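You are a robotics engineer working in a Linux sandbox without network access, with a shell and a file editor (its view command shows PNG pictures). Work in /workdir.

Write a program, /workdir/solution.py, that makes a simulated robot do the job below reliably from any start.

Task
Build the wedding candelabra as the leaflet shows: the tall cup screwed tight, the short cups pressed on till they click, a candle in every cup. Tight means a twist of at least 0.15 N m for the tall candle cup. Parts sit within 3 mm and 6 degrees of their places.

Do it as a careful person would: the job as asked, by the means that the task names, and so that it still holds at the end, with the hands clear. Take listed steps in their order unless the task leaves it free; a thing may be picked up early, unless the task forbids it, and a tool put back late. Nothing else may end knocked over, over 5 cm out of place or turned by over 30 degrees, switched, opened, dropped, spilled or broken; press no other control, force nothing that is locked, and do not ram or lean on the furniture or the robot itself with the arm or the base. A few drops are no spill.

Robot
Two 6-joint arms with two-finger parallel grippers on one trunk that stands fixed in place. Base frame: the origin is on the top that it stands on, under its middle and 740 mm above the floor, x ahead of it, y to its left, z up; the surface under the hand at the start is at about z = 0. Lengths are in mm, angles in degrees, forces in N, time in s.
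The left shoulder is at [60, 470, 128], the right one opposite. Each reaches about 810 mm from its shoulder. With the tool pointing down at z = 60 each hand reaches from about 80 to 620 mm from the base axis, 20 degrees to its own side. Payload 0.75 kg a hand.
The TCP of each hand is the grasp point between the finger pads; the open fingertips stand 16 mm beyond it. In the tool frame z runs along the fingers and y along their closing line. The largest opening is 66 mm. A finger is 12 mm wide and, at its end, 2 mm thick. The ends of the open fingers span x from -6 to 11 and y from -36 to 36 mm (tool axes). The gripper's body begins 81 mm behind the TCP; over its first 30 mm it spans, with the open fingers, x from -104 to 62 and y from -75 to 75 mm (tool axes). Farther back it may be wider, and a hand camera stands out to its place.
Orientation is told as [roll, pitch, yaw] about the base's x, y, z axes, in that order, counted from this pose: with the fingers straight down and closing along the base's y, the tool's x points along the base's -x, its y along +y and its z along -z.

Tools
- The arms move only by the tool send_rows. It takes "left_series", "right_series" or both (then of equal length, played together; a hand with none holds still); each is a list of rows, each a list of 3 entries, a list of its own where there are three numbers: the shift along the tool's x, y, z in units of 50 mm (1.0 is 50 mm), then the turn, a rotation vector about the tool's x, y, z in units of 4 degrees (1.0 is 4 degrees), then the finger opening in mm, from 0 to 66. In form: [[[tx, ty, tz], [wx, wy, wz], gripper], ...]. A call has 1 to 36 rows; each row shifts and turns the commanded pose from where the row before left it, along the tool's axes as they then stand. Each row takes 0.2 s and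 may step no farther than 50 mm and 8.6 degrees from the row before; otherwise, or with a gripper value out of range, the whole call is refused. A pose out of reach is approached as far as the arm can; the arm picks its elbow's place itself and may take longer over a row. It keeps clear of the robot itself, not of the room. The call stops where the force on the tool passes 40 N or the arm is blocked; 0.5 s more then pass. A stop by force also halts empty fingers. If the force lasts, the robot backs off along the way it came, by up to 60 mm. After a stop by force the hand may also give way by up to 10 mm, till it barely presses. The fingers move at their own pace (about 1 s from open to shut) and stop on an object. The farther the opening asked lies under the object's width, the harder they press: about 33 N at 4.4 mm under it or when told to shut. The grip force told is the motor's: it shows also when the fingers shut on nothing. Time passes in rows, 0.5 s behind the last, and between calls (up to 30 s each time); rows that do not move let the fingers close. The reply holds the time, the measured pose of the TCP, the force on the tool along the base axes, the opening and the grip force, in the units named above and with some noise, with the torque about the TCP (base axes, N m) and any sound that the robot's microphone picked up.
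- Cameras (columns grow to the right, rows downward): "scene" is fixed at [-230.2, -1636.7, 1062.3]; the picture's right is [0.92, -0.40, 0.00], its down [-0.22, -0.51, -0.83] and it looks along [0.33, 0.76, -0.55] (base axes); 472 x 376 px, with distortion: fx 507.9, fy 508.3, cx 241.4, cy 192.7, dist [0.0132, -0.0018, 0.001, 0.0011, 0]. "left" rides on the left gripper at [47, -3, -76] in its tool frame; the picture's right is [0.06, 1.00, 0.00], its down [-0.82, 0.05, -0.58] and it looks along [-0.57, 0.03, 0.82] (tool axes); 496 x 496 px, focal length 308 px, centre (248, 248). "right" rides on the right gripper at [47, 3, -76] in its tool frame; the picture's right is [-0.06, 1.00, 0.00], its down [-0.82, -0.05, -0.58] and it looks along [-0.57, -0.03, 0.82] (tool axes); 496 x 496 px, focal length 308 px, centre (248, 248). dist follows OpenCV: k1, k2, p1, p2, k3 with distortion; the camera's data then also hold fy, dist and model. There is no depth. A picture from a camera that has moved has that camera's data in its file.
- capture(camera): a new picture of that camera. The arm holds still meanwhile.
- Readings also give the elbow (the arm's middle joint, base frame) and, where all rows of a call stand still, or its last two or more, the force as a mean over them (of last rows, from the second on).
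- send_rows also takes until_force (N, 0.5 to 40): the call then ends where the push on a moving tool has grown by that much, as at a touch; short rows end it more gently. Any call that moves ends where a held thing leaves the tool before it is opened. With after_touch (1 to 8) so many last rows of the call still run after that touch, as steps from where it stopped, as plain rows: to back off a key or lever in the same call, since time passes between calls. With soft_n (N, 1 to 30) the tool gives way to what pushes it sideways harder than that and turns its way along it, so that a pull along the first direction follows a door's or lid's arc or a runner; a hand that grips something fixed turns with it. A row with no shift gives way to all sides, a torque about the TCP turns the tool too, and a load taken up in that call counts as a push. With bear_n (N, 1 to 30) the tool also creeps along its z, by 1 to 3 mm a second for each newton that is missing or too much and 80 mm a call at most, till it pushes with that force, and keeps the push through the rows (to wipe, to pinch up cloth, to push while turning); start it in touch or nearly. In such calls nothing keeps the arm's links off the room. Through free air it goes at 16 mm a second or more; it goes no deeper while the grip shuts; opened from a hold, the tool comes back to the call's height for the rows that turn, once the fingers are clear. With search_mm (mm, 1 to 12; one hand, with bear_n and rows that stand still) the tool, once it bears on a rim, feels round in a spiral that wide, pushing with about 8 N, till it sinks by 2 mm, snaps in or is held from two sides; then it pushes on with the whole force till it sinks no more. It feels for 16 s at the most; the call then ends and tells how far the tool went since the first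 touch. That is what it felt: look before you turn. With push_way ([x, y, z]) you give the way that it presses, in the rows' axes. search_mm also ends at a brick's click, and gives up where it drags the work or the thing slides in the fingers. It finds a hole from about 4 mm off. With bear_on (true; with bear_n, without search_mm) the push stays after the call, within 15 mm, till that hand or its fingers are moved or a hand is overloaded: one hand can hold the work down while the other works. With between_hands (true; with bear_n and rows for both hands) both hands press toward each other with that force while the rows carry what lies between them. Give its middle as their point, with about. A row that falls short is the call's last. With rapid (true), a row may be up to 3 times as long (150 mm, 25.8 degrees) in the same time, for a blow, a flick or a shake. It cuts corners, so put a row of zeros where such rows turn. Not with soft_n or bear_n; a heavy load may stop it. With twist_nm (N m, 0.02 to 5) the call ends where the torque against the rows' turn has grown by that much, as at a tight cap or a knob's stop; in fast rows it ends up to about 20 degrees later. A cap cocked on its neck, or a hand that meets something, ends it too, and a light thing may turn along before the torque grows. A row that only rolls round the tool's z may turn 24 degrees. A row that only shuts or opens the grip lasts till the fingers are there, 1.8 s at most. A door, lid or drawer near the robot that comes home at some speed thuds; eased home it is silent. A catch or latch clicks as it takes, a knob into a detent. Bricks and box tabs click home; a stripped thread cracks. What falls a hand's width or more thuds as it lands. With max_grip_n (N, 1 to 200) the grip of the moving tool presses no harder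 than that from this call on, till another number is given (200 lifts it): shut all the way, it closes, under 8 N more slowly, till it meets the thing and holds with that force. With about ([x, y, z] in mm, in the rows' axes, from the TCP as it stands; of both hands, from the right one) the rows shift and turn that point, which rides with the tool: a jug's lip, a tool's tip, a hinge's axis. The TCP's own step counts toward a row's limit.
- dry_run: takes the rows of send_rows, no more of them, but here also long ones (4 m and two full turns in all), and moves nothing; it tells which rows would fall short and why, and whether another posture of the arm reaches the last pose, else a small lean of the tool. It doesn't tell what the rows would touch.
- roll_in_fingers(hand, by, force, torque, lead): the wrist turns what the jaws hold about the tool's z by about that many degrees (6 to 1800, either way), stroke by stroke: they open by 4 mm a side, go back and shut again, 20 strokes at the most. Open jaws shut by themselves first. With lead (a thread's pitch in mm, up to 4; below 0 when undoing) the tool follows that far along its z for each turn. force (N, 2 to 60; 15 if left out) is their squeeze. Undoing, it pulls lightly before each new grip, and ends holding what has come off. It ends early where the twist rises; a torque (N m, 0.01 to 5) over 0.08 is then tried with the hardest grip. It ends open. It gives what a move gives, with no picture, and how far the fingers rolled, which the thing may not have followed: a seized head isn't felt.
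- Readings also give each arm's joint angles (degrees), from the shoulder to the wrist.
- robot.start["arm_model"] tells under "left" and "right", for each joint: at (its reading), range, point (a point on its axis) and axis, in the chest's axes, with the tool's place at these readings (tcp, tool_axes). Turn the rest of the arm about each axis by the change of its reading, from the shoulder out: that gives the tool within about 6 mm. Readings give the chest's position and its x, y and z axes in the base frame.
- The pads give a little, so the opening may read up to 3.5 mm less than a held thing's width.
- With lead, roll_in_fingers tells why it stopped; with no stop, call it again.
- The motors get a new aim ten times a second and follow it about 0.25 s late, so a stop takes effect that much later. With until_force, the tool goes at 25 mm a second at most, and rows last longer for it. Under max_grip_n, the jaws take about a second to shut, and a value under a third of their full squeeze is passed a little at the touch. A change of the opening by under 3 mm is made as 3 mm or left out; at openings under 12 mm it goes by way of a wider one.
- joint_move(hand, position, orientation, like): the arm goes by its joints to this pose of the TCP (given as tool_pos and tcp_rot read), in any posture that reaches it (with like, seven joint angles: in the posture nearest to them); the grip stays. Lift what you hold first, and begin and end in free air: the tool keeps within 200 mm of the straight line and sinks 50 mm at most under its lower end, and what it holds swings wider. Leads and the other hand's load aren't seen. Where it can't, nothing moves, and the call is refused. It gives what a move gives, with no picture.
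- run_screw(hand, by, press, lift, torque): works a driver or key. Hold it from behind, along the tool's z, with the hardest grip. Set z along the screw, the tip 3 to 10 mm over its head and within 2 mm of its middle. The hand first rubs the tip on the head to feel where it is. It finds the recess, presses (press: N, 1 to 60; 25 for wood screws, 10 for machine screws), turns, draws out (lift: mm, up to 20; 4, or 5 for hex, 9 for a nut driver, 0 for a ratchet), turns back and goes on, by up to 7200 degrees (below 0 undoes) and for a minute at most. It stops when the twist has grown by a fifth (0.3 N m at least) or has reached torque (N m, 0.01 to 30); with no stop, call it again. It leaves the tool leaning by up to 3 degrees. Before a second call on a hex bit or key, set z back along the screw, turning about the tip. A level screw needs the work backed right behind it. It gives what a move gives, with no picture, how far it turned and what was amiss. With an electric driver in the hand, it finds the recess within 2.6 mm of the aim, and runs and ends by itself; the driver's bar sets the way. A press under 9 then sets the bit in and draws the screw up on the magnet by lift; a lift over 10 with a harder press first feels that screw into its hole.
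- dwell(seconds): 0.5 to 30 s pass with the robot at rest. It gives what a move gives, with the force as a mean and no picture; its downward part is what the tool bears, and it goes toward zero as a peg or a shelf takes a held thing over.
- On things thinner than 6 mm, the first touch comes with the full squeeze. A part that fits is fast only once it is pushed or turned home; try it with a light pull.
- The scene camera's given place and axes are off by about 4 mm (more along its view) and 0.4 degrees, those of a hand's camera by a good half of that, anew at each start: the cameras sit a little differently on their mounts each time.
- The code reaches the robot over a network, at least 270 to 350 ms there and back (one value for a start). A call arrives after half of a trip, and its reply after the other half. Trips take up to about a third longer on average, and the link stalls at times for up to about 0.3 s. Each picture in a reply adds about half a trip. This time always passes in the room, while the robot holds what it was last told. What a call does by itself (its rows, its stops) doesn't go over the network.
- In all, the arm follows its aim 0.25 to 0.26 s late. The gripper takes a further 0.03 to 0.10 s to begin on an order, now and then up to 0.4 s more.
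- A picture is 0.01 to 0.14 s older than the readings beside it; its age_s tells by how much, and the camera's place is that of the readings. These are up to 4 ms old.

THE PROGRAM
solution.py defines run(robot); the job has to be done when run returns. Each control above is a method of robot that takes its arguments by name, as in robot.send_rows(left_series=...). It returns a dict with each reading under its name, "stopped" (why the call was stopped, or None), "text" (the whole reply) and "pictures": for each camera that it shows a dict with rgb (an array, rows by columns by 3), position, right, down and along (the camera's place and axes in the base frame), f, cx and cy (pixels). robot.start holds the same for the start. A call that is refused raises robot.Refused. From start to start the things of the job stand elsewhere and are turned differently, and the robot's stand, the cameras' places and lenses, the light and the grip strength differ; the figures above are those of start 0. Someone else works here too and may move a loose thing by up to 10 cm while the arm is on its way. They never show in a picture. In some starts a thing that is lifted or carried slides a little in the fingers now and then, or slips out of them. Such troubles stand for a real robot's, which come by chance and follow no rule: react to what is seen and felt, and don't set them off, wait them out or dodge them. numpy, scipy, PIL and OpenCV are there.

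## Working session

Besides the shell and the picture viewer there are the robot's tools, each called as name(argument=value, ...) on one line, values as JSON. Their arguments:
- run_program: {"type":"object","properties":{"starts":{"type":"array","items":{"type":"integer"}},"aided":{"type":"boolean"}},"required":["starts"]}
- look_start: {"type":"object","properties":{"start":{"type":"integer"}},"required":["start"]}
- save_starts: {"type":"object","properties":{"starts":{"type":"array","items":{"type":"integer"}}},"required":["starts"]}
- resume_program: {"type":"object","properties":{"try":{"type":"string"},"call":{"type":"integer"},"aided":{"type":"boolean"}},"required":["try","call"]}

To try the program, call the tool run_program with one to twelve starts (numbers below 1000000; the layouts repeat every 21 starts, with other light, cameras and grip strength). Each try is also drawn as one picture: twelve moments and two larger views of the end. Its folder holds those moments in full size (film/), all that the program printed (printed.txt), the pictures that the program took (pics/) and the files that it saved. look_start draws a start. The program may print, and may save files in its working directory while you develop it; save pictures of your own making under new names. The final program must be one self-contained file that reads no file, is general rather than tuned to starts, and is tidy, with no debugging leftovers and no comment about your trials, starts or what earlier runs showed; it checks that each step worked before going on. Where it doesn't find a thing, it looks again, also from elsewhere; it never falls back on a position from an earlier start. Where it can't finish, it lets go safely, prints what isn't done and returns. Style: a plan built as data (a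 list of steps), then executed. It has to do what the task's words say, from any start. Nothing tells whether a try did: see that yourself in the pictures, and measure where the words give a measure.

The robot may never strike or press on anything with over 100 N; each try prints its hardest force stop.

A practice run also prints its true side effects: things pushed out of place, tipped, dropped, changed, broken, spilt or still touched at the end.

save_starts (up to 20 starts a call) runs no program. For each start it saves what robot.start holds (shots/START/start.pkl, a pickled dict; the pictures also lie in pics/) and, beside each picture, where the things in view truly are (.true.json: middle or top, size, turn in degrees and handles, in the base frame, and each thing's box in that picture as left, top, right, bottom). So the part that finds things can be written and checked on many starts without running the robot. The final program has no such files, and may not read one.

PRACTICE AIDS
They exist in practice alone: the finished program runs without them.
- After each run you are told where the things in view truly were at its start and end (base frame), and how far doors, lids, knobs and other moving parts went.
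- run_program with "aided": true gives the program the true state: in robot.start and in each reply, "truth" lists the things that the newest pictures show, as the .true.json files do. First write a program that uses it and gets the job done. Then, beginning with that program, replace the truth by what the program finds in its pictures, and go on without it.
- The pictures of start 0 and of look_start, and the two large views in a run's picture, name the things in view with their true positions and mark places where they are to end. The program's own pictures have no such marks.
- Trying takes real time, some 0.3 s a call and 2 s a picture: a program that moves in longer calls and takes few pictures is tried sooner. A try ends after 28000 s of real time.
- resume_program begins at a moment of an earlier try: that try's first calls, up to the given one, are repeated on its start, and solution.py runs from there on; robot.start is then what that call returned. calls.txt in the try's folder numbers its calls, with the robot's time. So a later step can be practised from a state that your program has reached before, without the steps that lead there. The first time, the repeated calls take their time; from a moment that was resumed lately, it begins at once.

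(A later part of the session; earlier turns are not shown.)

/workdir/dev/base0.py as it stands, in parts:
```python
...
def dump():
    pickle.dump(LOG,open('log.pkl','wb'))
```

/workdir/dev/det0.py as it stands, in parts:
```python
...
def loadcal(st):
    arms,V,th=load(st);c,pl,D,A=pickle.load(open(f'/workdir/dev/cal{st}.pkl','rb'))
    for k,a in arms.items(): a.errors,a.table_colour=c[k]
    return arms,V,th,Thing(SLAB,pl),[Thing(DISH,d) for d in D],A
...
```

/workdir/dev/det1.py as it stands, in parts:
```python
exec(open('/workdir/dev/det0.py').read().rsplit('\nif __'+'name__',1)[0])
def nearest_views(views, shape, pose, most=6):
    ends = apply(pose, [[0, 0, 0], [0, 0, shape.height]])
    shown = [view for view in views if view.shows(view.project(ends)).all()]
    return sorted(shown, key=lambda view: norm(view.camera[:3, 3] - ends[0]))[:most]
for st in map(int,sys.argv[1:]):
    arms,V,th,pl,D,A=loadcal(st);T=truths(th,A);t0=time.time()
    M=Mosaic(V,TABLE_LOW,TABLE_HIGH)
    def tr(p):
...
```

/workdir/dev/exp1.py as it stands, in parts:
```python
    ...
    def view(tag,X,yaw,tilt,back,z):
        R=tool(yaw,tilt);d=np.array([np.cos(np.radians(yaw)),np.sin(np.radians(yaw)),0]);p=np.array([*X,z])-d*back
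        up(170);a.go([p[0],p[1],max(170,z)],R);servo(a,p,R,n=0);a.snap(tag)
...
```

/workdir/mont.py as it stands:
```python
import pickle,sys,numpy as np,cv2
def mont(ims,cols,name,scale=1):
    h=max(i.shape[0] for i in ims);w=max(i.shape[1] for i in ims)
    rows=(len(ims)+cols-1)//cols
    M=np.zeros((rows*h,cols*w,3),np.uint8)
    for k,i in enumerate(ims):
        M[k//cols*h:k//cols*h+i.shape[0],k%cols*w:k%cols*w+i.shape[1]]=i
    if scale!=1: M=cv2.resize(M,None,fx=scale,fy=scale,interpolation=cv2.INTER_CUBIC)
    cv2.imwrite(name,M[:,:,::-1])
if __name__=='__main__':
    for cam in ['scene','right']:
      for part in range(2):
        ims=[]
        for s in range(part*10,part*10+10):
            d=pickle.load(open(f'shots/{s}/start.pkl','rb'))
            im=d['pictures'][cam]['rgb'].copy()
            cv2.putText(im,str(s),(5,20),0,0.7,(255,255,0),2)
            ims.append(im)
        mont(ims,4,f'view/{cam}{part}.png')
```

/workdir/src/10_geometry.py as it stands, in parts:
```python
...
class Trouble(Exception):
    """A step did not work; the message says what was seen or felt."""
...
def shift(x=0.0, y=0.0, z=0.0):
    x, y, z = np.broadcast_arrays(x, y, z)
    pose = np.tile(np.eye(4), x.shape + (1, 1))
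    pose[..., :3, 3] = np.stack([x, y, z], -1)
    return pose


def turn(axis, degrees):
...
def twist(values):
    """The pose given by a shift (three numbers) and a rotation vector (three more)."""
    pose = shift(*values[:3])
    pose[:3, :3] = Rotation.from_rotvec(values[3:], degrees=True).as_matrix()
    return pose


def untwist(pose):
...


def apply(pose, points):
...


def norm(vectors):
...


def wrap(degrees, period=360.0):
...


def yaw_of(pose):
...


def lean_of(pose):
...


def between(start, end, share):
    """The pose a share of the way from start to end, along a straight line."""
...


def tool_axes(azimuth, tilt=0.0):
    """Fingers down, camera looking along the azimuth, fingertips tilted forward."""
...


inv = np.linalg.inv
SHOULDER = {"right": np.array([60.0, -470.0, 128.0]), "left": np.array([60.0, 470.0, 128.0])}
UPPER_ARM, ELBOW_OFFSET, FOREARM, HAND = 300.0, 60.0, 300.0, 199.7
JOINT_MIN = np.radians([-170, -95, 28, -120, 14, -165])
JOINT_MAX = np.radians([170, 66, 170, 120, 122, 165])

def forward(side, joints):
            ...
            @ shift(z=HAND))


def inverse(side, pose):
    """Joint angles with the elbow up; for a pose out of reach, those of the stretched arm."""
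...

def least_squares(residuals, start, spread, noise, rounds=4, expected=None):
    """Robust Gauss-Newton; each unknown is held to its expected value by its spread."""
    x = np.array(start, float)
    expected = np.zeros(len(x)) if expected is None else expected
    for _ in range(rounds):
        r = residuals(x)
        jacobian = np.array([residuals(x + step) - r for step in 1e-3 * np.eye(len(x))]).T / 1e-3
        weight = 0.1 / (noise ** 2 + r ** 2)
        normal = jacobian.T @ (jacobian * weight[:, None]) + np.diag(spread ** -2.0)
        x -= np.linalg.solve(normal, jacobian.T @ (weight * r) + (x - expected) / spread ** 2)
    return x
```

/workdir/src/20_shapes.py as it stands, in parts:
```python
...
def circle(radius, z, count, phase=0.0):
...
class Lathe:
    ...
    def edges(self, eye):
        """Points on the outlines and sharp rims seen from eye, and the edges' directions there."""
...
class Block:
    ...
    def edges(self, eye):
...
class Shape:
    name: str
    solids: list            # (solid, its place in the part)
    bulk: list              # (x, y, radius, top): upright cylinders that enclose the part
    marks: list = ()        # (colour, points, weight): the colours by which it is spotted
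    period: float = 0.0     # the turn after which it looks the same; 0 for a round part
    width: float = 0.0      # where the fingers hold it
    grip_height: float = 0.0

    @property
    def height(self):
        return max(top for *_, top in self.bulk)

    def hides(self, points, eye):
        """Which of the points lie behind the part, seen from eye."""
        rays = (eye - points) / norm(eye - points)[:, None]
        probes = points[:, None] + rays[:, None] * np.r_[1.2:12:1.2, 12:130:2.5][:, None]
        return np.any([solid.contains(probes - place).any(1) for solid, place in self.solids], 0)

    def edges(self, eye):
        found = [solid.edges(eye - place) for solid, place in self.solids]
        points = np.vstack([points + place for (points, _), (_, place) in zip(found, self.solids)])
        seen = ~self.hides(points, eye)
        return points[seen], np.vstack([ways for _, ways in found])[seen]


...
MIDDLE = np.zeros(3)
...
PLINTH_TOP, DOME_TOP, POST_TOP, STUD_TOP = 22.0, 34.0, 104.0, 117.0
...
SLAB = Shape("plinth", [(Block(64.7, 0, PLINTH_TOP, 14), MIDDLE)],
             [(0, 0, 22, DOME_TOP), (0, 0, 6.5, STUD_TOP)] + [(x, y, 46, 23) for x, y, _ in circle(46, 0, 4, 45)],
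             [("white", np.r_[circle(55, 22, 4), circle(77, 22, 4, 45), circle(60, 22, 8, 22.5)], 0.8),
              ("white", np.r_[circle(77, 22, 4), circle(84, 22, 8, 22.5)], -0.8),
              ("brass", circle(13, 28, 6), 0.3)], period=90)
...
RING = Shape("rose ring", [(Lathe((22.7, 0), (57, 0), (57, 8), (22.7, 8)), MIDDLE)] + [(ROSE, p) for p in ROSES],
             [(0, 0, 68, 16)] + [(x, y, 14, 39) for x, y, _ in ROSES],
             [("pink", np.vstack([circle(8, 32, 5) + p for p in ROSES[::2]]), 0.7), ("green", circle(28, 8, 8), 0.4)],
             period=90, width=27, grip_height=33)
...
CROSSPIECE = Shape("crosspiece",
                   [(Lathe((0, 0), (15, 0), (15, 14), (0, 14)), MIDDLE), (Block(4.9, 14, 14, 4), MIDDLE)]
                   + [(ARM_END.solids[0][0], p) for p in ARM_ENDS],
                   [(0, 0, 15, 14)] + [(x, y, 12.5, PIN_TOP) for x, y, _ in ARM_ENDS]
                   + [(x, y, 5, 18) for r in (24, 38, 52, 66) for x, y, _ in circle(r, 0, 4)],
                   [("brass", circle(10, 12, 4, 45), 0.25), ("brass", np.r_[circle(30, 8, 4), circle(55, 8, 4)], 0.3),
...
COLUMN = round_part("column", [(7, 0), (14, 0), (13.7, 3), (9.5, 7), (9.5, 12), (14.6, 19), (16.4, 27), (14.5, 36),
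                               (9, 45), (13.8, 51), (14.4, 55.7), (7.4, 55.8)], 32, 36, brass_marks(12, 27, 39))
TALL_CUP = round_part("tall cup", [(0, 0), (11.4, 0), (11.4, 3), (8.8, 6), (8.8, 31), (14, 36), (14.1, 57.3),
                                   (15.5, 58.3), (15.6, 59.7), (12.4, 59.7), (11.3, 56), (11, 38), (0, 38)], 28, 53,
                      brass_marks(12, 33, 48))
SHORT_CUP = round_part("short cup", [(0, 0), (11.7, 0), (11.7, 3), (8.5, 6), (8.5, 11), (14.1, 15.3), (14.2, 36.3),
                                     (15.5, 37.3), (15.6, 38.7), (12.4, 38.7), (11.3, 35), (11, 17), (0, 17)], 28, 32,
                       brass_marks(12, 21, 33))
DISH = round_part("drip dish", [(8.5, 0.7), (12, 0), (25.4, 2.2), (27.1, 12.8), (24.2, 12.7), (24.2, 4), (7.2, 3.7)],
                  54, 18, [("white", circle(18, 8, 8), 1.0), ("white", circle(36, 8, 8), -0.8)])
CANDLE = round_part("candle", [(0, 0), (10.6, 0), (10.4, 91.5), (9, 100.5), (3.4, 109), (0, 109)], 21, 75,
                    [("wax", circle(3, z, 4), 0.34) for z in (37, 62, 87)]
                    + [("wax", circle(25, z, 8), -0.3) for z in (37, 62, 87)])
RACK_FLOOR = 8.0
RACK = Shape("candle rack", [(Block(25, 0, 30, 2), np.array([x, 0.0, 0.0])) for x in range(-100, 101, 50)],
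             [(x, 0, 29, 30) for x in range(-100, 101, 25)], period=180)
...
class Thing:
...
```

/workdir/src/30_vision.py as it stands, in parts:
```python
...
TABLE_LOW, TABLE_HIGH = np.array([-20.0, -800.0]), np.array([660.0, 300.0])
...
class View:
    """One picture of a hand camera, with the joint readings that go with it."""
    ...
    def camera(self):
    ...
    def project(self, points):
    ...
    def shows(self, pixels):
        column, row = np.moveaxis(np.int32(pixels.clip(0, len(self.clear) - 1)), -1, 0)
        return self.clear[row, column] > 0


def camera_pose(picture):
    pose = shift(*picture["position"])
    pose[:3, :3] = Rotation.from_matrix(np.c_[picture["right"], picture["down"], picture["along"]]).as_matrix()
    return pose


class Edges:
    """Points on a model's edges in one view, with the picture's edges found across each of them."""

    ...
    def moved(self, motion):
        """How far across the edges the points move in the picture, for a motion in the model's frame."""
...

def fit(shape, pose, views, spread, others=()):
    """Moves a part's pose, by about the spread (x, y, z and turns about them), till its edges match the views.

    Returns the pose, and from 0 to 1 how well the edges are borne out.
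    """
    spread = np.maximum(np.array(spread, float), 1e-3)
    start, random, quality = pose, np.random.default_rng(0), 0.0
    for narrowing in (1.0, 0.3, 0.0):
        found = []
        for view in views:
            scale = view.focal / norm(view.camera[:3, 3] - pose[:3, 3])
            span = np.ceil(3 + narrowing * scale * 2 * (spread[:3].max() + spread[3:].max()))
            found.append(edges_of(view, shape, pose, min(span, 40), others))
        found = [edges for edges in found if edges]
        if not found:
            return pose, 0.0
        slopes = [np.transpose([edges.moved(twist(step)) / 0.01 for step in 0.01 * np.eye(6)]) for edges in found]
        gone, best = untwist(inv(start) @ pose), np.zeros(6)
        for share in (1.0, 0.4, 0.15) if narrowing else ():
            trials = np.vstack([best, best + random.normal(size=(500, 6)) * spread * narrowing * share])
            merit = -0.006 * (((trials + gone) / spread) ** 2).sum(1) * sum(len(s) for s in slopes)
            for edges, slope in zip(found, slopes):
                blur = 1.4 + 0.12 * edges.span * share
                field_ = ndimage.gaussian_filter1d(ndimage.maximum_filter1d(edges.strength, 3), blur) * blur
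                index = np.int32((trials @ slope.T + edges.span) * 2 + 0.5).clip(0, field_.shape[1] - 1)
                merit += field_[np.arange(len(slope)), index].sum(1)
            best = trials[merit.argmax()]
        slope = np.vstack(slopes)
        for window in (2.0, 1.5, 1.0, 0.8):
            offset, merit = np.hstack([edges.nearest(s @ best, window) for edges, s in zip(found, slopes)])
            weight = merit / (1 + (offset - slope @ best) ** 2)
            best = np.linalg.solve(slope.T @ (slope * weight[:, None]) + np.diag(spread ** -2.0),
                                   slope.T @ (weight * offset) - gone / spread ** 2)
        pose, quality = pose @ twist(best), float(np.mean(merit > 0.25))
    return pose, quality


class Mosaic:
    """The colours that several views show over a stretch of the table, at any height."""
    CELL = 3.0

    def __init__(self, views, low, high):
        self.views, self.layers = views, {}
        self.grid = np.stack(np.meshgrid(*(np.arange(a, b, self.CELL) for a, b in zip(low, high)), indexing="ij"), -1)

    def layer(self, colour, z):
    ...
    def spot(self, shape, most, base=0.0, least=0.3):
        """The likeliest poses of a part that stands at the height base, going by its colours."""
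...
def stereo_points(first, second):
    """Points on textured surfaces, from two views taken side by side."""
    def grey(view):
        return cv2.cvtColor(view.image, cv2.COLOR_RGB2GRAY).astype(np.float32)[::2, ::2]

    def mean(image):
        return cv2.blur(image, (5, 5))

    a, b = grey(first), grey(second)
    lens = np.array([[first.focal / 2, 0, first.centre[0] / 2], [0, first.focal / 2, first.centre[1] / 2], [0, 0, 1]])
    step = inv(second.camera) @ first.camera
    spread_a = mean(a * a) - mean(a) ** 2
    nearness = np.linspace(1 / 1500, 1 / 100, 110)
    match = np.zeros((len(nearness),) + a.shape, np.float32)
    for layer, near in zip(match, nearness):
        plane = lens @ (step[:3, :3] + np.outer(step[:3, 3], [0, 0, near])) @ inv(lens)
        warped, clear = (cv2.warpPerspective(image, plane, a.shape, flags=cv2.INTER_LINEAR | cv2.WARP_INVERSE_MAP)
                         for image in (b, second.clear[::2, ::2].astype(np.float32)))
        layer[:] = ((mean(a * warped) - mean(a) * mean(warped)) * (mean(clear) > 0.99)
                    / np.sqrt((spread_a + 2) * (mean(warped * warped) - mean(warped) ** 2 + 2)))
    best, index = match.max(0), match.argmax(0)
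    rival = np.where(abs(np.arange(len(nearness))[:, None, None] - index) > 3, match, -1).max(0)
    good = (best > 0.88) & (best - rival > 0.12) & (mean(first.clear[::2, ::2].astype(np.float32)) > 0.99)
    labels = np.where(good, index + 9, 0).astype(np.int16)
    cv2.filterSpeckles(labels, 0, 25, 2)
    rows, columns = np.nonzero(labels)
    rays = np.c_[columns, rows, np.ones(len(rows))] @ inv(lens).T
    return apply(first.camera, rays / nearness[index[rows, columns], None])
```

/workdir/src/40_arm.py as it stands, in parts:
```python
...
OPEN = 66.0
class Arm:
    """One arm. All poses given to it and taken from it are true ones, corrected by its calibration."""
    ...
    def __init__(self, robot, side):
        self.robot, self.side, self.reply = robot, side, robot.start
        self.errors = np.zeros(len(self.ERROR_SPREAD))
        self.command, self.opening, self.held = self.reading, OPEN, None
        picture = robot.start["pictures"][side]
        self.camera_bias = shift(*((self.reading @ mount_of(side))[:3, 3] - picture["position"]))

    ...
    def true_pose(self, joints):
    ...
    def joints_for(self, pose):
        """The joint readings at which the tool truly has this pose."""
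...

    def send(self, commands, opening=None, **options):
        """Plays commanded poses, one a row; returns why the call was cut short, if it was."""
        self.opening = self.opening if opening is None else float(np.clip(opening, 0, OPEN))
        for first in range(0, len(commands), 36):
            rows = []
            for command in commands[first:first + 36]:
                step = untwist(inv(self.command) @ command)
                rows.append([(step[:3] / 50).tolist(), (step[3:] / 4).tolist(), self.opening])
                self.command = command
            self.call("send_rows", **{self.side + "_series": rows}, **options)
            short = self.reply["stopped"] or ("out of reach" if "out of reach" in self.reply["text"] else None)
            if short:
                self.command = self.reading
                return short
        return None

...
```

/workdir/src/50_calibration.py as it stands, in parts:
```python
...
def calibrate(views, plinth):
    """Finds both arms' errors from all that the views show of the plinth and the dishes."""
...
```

```bash
cd /workdir && python3 - <<'E'
s=open('src/10_geometry.py').read()
s=s.replace("JOINT_MIN = np.radians([-170, -95, 28, -120, 14, -165])\nJOINT_MAX = np.radians([170, 66, 170, 120, 122, 165])",
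"JOINT_MIN = np.radians([-150, -55, 32, -110, 16, -150])\nJOINT_MAX = np.radians([150, 72, 165, 110, 121, 150])")
s=s.replace('''def least_squares(''','''def polar(side, pose):
    """Azimuth, radius and height of a tool pose about the shoulder; its yaw from that azimuth, its tilt and roll."""
    x, y = pose[:2, 3] - SHOULDER[side][:2]
    azimuth = np.degrees(np.arctan2(y, x))
    yaw, pitch, roll = Rotation.from_matrix((pose @ tool_axes(0))[:3, :3]).as_euler("ZYX", degrees=True)
    return np.array([azimuth, np.hypot(x, y), pose[2, 3], wrap(yaw - azimuth), -pitch, -roll])


def from_polar(side, values):
    azimuth, radius, z, yaw, tilt, roll = np.moveaxis(np.array(values, float), -1, 0)
    return (shift(*SHOULDER[side][:2]) @ turn("z", azimuth) @ shift(radius, 0, z) @ tool_axes(yaw, tilt)
            @ turn("x", roll))


def sweep(side, start, end, stride, eased=False):
    """Poses from one set of polar values to another, at most a stride (and a quarter as many degrees) apart."""
    change = end - start
    length = norm([np.radians(change[0]) * max(start[1], end[1]), change[1], change[2]])
    angle = norm([change[0] + change[3], change[4], change[5]])
    count = int(max(length, 4 * angle) / stride * (1.57 if eased else 1)) + 1
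    shares = np.arange(1, count + 1) / count
    return from_polar(side, start + np.outer((1 - np.cos(np.pi * shares)) / 2 if eased else shares, change))


def least_squares(''')
open('src/10_geometry.py','w').write(s)

s=open('src/30_vision.py').read()
s=s.replace('''def fit(shape, pose, views, spread, others=()):
    """Moves a part's pose, by about the spread (x, y, z and turns about them), till its edges match the views.

    Returns the pose, and from 0 to 1 how well the edges are borne out.
    """
''','''def fit(shape, pose, views, spread, others=(), pivot=np.eye(4)):
    """Moves a part's pose till its edges match the views.

    It moves by about the spread: along the axes of the pivot, a pose in the part's frame, and about them.
    Returns the pose, and from 0 to 1 how well the edges are borne out.
    """
    def motion(values):
        return pivot @ twist(values) @ inv(pivot)

''')
s=s.replace("edges.moved(twist(step)) / 0.01 for step in 0.01","edges.moved(motion(step)) / 0.01 for step in 0.01")
s=s.replace("gone, best = untwist(inv(start) @ pose), np.zeros(6)","gone, best = untwist(inv(start @ pivot) @ pose @ pivot), np.zeros(6)")
s=s.replace("pose, quality = pose @ twist(best), float","pose, quality = pose @ motion(best), float")
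s=s.replace('''        return self.clear[row, column] > 0
''','''        return self.clear[row, column] > 0

    def cover(self, shape, pose):
        """Leaves out the part of the picture that a thing in the fingers takes up."""
        eye = apply(inv(pose), self.camera[:3, 3])
        for solid, place in shape.solids:
            pixels = self.project(apply(pose, solid.edges(eye - place)[0] + place))
            hull = cv2.convexHull(np.int32(pixels.clip(-2000, 2000)))
            cv2.fillConvexPoly(self.clear, hull, 0)
            cv2.polylines(self.clear, [hull], True, 0, 5)
''')
s=s.replace('''class Mosaic:''','''def nearest_views(views, shape, pose, most=6):
    ends = apply(pose, [[0, 0, 0], [0, 0, shape.height]])
    shown = [view for view in views if view.shows(view.project(ends)).all()]
    return sorted(shown, key=lambda view: norm(view.camera[:3, 3] - ends[0]))[:most]


class Mosaic:''')
s=s.replace('''    return apply(first.camera, rays / nearness[index[rows, columns], None])''','''    points = rays / nearness[index[rows, columns], None]
    return apply(first.camera, points[points[:, 2] > 130])''')
open('src/30_vision.py','w').write(s)

s=open('src/20_shapes.py').read()
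s=s.replace('''    def hides(self, points, eye):''','''    @property
    def underside(self):
        return np.vstack([circle(r, 0, int(r / 3) + 1) + (x, y, 0)
                          for x, y, radius, _ in self.bulk for r in np.arange(radius, 0, -15)])

    def hides(self, points, eye):''')
s=s.rstrip()+'''

    @property
    def bulk(self):
        """Cylinders (x, y, radius, top) that stand on the table and enclose the thing."""
        x, y, radius, top = np.transpose(self.shape.bulk)
        lean = np.sin(np.radians(lean_of(self.pose)))
        shares = np.linspace(0, 1, 2 + int(lean * self.shape.height / 12)) if lean > 0.1 else [1]
        ends = [apply(self.pose, np.c_[x, y, top * share]) for share in shares]
        return np.vstack([np.c_[end[:, :2], radius, end[:, 2] + radius * lean] for end in ends])
'''
open('src/20_shapes.py','w').write(s)

s=open('src/40_arm.py').read()
a=s.index('    def send(self')
s=s[:a]+'''    def reaches(self, poses):
        joints = self.joints_for(poses)
        return ((joints > JOINT_MIN) & (joints < JOINT_MAX)).all(-1)

    def call(self, control, **arguments):
        self.reply = getattr(self.robot, control)(**arguments)
        return self.reply["text"]

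    def send(self, commands, **options):
        """Plays commanded poses, in as many rows as they need."""
        rows = []
        for command in commands:
            step = untwist(inv(self.command) @ command)
            count = int(max(norm(step[:3]) / 48, norm(step[3:]) / 8.4)) + 1
            ends = [between(self.command, command, share) for share in np.linspace(0, 1, count + 1)]
            rows += [untwist(inv(a) @ b) for a, b in zip(ends, ends[1:])]
            self.command = command
        rows = [[(row[:3] / 50).tolist(), (row[3:] / 4).tolist(), self.opening] for row in rows]
        for first in range(0, len(rows), 36):
            text = self.call("send_rows", **{self.side + "_series": rows[first:first + 36]}, **options)
            short = self.reply["stopped"] or ("out of reach" if "out of reach" in text else None)
            if short:
                self.command = self.reading
                self.goal, self.lag = self.pose, 0 * self.lag
                raise Trouble(f"the {self.side} arm stopped short: {short}")

    def follow(self, poses, **options):
        """Takes the tool through true poses, leading it by the joints' lag."""
        self.goal = poses[-1]
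        self.send(forward(self.side, self.joints_for(np.array(poses)) + self.lag), **options)

    def learn(self, gain=0.6):
        """Adds a share of the joints' present miss to the lag."""
        self.lag = (self.lag + gain * (self.joints_for(self.goal) - self.joints)).clip(-0.09, 0.09)

    def miss(self, point=MIDDLE):
        """How far a point that rides with the tool is from where the goal would have it."""
        return apply(self.pose, point) - apply(self.goal, point)

    def settle(self, goal, point, tolerance):
        """Brings the tool to rest at the goal. The joints stick, so those that move it sideways are shaken loose."""
        shake = np.radians([0.7, 0, 0, 1.2, 0, 1.2]) * (np.linspace(1, 0, 10) * (-1) ** np.arange(10))[:, None]
        if norm(goal[:3, 3] - self.goal[:3, 3]) > 0.1:
            self.follow([goal])
        for _ in range(8):
            miss = self.miss(point)
            sideways = abs(apply(turn("z", -np.degrees(self.joints[0])), miss)[1])
            if sideways < tolerance and norm(miss[:2]) < 1 + 2 * tolerance and abs(miss[2]) < 4:
                return
            self.learn()
            self.goal = goal
            self.send(forward(self.side, self.joints_for(goal) + self.lag + (shake if sideways > tolerance else [0])))

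    def set_fingers(self, opening, force=None):
        self.opening = float(np.clip(opening, 0, OPEN))
        self.send([self.command], **({"max_grip_n": force} if force else {}))

    def look(self):
        return View(self, self.robot.capture(camera=self.side)["pictures"][self.side])
'''
s=s.replace('''        self.command, self.opening, self.held = self.reading, OPEN, None
''','''        self.command, self.goal, self.lag = self.reading, self.reading, np.zeros(6)
        self.opening, self.held = OPEN, None
''')
s=s.replace('''    @property
    def pose(self):
        return self.true_pose(inverse(self.side, self.reading))
''','''    @property
    def joints(self):
        return inverse(self.side, self.reading)

    @property
    def pose(self):
        return self.true_pose(self.joints)
''')
s=s.replace("(shake if sideways > tolerance else [0])","(shake if sideways > tolerance else shake[-1:])")
open('src/40_arm.py','w').write(s)
E
cat > src/60_bench.py <<'E'
# ---------------------------------------------------------------- what stands on the table

PARTS = {RING: 1, CROSSPIECE: 1, COLUMN: 1, TALL_CUP: 1, SHORT_CUP: 4, DISH: 4, CANDLE: 5}
BRASS = (SHORT_CUP, TALL_CUP, COLUMN)
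ROBOT_BULK = [(*at[:2], radius, top) for at in SHOULDER.values() for radius, top in ((105, 22), (62, 160))]
# azimuth and radius about the shoulder, and tilt: from there the cameras see the whole work place
STATIONS = {"right": [(-75, 250, -20), (-25, 250, -20), (25, 250, -20), (70, 250, -20), (75, 400, -5), (50, 420, -5),
                      (25, 420, -5), (0, 400, -5), (-30, 400, -5)],
            "left": [(-30, 300, -10), (-55, 300, -15), (-78, 300, -10), (-75, 440, -5), (-55, 440, -5), (-35, 440, -5)]}
PARKED = {"right": (-20, 300, 280, 0, 0, 0), "left": (10, 300, 280, 0, 0, 0)}
# yaw, tilt, distance and roll of views round a point
NEAR_ORBIT = [(0, 0, 290, 0), (45, 0, 300, 0), (80, 10, 290, 0), (40, 30, 350, 0), (0, 35, 390, 0), (-40, 30, 350, 0),
              (-80, 10, 290, 0), (-45, -10, 290, 0), (0, -20, 280, 0), (0, 5, 320, 20), (0, 5, 320, -20)]
FAR_ORBIT = [(0, 35, 430, 0), (20, 40, 470, 0), (-20, 40, 470, 0), (0, 48, 580, 0), (15, 45, 560, 0), (-15, 45, 560, 0)]


def hand_balls(gap):
    """Balls (x, y, z, radius) in the tool frame that together fill the hand; the fingers' ends come first."""
    balls = []
    for z in (15, 8, 0, -10, -20, -32, -45, -58):
        radius = min(1 + (16 - z) / 4, 11)
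        for x in np.linspace(-2 - 0.37 * (16 - z) + radius, 9 + 0.18 * (16 - z) - radius, 3):
            balls += [(x, sign * (gap / 2 + radius), z, radius) for sign in (-1, 1)]
    balls += [(x, y, -96, 15) for x in (-22, 0, 22) for y in range(-60, 61, 20)]
    balls += [(x, y, -96, 15) for x in (-45, -67, -89) for y in (-20, 0, 20)]
    balls += [(52, y, -84, 22) for y in (-10, 10)]
    return np.array(balls + [(0, 0, z, 42) for z in (-130, -165, -200)])


def looking_at(side, point, yaw, tilt, distance, roll):
    azimuth = polar(side, shift(*point))[0]
    return (shift(*point) @ tool_axes(azimuth + yaw, tilt) @ turn("x", roll)
            @ shift(0.23 * distance - 47, 0, 76 - 0.973 * distance))


class Clutter:
    """Whatever else stands about, as the distance to it from any point."""
    CELL, LOW, SIZE = 5.0, np.array([-250.0, -900.0, 0.0]), (210, 320, 80)

    def __init__(self, points, things):
        for x, y, radius, top in np.vstack([thing.bulk for thing in things] + [ROBOT_BULK]):
            points = points[(norm(points[:, :2] - (x, y)) > radius + 14) | (points[:, 2] > top + 30)]
        cells = np.int32((points - self.LOW) / self.CELL)
        cells = cells[((cells >= (0, 0, 4)) & (cells < self.SIZE)).all(1)]
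        filled = np.zeros(self.SIZE, bool)
        filled[tuple(cells.T)] = True
        labels, _ = ndimage.label(ndimage.binary_dilation(filled), np.ones((3, 3, 3)))
        filled &= (np.bincount(labels[filled]) >= 12)[labels]
        filled = np.logical_or.accumulate(filled[..., ::-1], 2)[..., ::-1]
        filled[0, 0, 0] = True
        self.distances = np.float32(ndimage.distance_transform_edt(~filled) - 0.5) * self.CELL

    def distance(self, points):
        cells = np.int32((points - self.LOW) / self.CELL).clip(0, np.array(self.SIZE) - 1)
        return self.distances[tuple(np.moveaxis(cells, -1, 0))]


class Bench:
    """The arms, the things that they know of, and the ways between them."""

    def __init__(self, robot):
        self.arms = {side: Arm(robot, side) for side in SHOULDER}
        self.things, self.plinth, self.clutter, self.free_spots = [], None, None, None

    def loose(self, shape):
        return [thing for thing in self.things if thing.shape is shape and not thing.placed]

    def standing(self, *left_out):
        held = [arm.held for arm in self.arms.values()]
        return [thing for thing in self.things if thing not in held and thing not in left_out]

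    # ---- room

    def room(self, arm, poses, gap, things, carried=None, bulk=()):
        """For each tool pose, how far the hand, the forearm and what is carried stay from everything."""
        balls = hand_balls(gap)
        if carried:
            points = apply(carried.pose, carried.shape.underside)
            balls = np.vstack([balls, np.c_[points, np.zeros(len(points))]])
        centres = np.einsum("nij,mj->nmi", poses[:, :3, :3], balls[:, :3]) + poses[:, None, :3, 3]
        waist, shoulder = np.degrees(inverse(arm.side, poses).T[:2])
        elbow = (turn("z", waist) @ turn("y", shoulder))[:, :3, :3] @ (ELBOW_OFFSET, 0, UPPER_ARM) + SHOULDER[arm.side]
        wrist = poses[:, :3, 3] - HAND * poses[:, :3, 2]
        forearm = wrist[:, None] + (elbow - wrist)[:, None] * np.array([0.15, 0.3, 0.45, 0.6])[:, None]
        centres, radii = np.hstack([centres, forearm]), np.r_[balls[:, 3], [32] * 4]
        x, y, z = np.moveaxis(centres, -1, 0)
        room = z + 16 * (np.arange(len(radii)) < 24)
        if self.clutter:
            room = np.minimum(room, self.clutter.distance(centres))
        for u, v, radius, top in np.vstack([thing.bulk for thing in things] + [ROBOT_BULK] + list(bulk)):
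            room = np.minimum(room, np.hypot(np.maximum(np.hypot(x - u, y - v) - radius, 0), np.maximum(z - top, 0)))
        return (room - radii).min(1)

    def route(self, arm, start, goal, gap, things, carried=None):
        """Corners (polar values) of a way with room to spare: up, in, round the shoulder, out and down."""
        def raised(values, height):
            tries = values + np.outer(np.arange(0, max(height - values[2], 0) + 1, 5), [0, 0, 1, 0, 0, 0])
            return tries[max(np.argmin(np.r_[arm.reaches(from_polar(arm.side, tries)), False]) - 1, 0)]

        start, end = polar(arm.side, start), polar(arm.side, goal)
        best_room, best = 4.0, None
        ways = sorted(product([0] + list(range(100, 401, 40)), (900, 480, 400, 320)),
                      key=lambda way: max(way[0], start[2], end[2]) + max(max(start[1], end[1]) - way[1], 0))
        for height, radius in ways:
            first, last = raised(start, height), raised(end, height)
            corners = [first] + [np.r_[c[0], np.clip(c[1], 170, radius), max(c[2], height), c[3:]]
                                 for c in (first, last) if height or radius < 900] + [last]
            poses = np.vstack([sweep(arm.side, a, b, 14) for a, b in zip(corners, corners[1:])])
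            if arm.reaches(poses[:-1]).all():
                room = self.room(arm, poses, gap, things, carried).min()
                if room > best_room:
                    best_room, best = room, [start] + corners + [end]
                if room > 22:
                    break
        return best

    def travel(self, arm, goal):
        for other in self.arms.values():
            if other is not arm and norm(other.goal[:3, 3] - from_polar(other.side, PARKED[other.side])[:3, 3]) > 150:
                self.go(other, from_polar(other.side, PARKED[other.side]))
        self.go(arm, goal)

    def go(self, arm, goal):
        corners = self.route(arm, arm.goal, goal, max(arm.gap, arm.opening), self.standing(), arm.held)
        if corners is None:
            raise Trouble(f"the {arm.side} arm finds no clear way")
        legs = [sweep(arm.side, a, b, 26 if arm.held else 33, eased=True) for a, b in zip(corners, corners[1:])
                if norm(b - a) > 0.01]
        arm.follow(np.vstack(legs + [goal[None]]))

    def views_from(self, arm, poses):
        views = []
        for pose in poses:
            if arm.reaches(pose) and self.room(arm, pose[None], OPEN, self.standing())[0] > 30:
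                self.travel(arm, pose)
                views.append(arm.look())
        return views

    # ---- finding things

    def pairs(self, arm, turned=0.0):
        """Two views side by side from each of the arm's stations."""
        stations = [from_polar(arm.side, (azimuth + turned, radius, 265, 0, tilt, 0))
                    for azimuth, radius, tilt in STATIONS[arm.side]]
        pairs = [self.views_from(arm, [station @ shift(y=-20), station @ shift(y=20)]) for station in stations]
        return [pair for pair in pairs if len(pair) == 2]

    def orbit(self, arm, point, views, lowest=200):
        poses = [looking_at(arm.side, point, *view) for view in views]
        return self.views_from(arm, [pose for pose in poses if pose[2, 3] > lowest])

    def survey(self):
        """Calibrates the arms, and finds the plinth, the parts and what else is in the way."""
        right, left = self.arms["right"], self.arms["left"]
        pairs = self.pairs(right)
        found = [spot for view, _ in pairs for spot in Mosaic([view], TABLE_LOW, TABLE_HIGH).spot(SLAB, 1, least=0.45)]
        if not found:
            raise Trouble("the plinth is not to be seen")
        pose = max(found, key=lambda spot: spot[1])[0]
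        plinth = Thing(SLAB, shift(*pose[:2, 3]) @ turn("z", wrap(yaw_of(pose), 90)), placed=True)
        views = self.orbit(right, np.r_[plinth.xy, PLINTH_TOP], NEAR_ORBIT)
        left_pairs = self.pairs(left)
        views += self.orbit(left, np.r_[plinth.xy, PLINTH_TOP], FAR_ORBIT)
        dishes = Mosaic([view for view, _ in left_pairs], (60, -100), (400, 260)).spot(DISH, 3, least=0.6)
        for pose, _ in sorted(dishes, key=lambda spot: norm(spot[0][:2, 3] - (200, 200)))[:1]:
            views += self.orbit(left, pose[:3, 3] + (0, 0, 35), NEAR_ORBIT, lowest=225)
        pairs += left_pairs
        views += [view for pair in pairs for view in pair]
        calibrate(views, plinth)
        for arm in self.arms.values():
            arm.goal = arm.true_pose(inverse(arm.side, arm.command) - arm.lag)
        self.plinth, self.things = plinth, [plinth]
        mosaic = Mosaic(views, TABLE_LOW, TABLE_HIGH)
        self.add_parts(mosaic)
        candles = np.array([candle.xy for candle in self.loose(CANDLE)])
        if len(candles) > 1:
            x, y = np.linalg.svd(candles - candles.mean(0))[2][0]
            self.things.append(Thing(RACK, shift(*candles.mean(0)) @ turn("z", np.degrees(np.arctan2(y, x)))))
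        self.clutter = Clutter(np.vstack([stereo_points(*pair) for pair in pairs]), self.things)
        wood = ndimage.uniform_filter(mosaic.layer("wood", 0.0), 25)
        self.free_spots = mosaic.grid[::8, ::8][wood[::8, ::8] > 0.6]

    def add_parts(self, mosaic):
        """Adds the parts that the views show standing and that are not yet known."""
        for shape, count in PARTS.items():
            missing = count - sum(thing.shape is shape for thing in self.things)
            found = []
            for guess, _ in mosaic.spot(shape, 20, RACK_FLOOR * (shape is CANDLE), 0.15 if shape is CANDLE else 0.5):
                if missing and all(norm(guess[:2, 3] - thing.xy) > 15 for thing in self.standing()):
                    views = nearest_views(mosaic.views, shape, guess)
                    fits = {kind: fit(kind, guess, views, (4, 4, 0, 0, 0, 3 * bool(shape.period)))
                            for kind in (BRASS if shape in BRASS else [shape])}
                    if max(fits, key=lambda kind: fits[kind][1]) is shape and fits[shape][1] > 0.5:
                        found.append(fits[shape])
            for pose, _ in sorted(found, key=lambda result: -result[1]):
                if missing and all(norm(pose[:2, 3] - thing.xy) > 15 for thing in self.standing()):
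                    self.things.append(Thing(shape, pose))
                    missing -= 1
E
cat > dev/sv.py <<'E'
# offline: build a Bench from the run-008 views
exec(open('/workdir/dev/det0.py').read().rsplit('\nif __'+'name__',1)[0])
for st in map(int,sys.argv[1:]):
    arms,V,th,pl,D,A=loadcal(st);t0=time.time()
    b=Bench.__new__(Bench);b.arms=arms;pl.pose=shift(*pl.xy)@turn('z',wrap(yaw_of(pl.pose),90));pl.placed=True;b.plinth=pl;b.things=[pl]
    M=Mosaic(V,TABLE_LOW,TABLE_HIGH);b.add_parts(M);t1=time.time()
    candles = np.array([candle.xy for candle in b.loose(CANDLE)]);x, y = np.linalg.svd(candles - candles.mean(0))[2][0]
    b.things.append(Thing(RACK, shift(*candles.mean(0)) @ turn("z", np.degrees(np.arctan2(y, x)))))
    b.clutter=Clutter(np.vstack([stereo_points(a,c) for a,c in zip(V,V[1:]) if a.tag=='st']),b.things)
    wood = ndimage.uniform_filter(M.layer("wood", 0.0), 25);b.free_spots = M.grid[::8, ::8][wood[::8, ::8] > 0.6]
    print(st,[sum(t.shape is s for t in b.things) for s in PARTS],len(b.free_spots),'%.1f %.1f'%(t1-t0,time.time()-t1))
    H=(b.clutter.distances<0).sum(2)*5
    im=cv2.applyColorMap(np.uint8(H.clip(0,300)/300*255),cv2.COLORMAP_JET)[...,::-1]*(H>0)[...,None];im=cv2.resize(np.uint8(im),None,fx=2,fy=2,interpolation=cv2.INTER_NEAREST)
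    for t in b.things:
        for x,y,r,top in t.bulk: cv2.circle(im,(int((y+900)*.4),int((x+250)*.4)),int(r*.4),(255,255,255),1)
    for x,y in b.free_spots: cv2.circle(im,(int((y+900)*.4),int((x+250)*.4)),1,(0,255,0),1)
    cv2.imwrite(f'view/map{st}.png',im[::-1,::-1,::-1])
    pickle.dump(dict(errors={k:a.errors for k,a in arms.items()},things=[(t.shape.name,t.pose) for t in b.things],H=H,spots=b.free_spots,start=arms['right'].robot.start),open(f'dev/bench{st}.pkl','wb'))
E
(OMP_NUM_THREADS=1 python3 dev/sv.py 0 1 3 11 > /tmp/a.txt 2>&1 & OMP_NUM_THREADS=1 python3 dev/sv.py 13 16 18 > /tmp/b.txt 2>&1; wait); cat /tmp/a.txt /tmp/b.txt; python3 -c "
from mont import *
mont([cv2.imread(f'view/map{s}.png')[...,::-1] for s in(0,1,3,11,13,16)],2,'view/a.png')"
```

```text
0 [1, 1, 1, 1, 4, 4, 5] 1067 16.1 3.7
1 [1, 1, 1, 1, 4, 4, 5] 881 15.0 3.6
3 [1, 1, 1, 1, 4, 4, 5] 905 14.8 3.5
11 [1, 1, 1, 1, 4, 4, 5] 823 13.2 3.4
13 [1, 1, 1, 1, 4, 4, 5] 860 17.1 3.7
16 [1, 1, 1, 1, 4, 4, 5] 873 14.1 3.6
18 [1, 1, 1, 1, 4, 4, 5] 875 15.0 3.4
```

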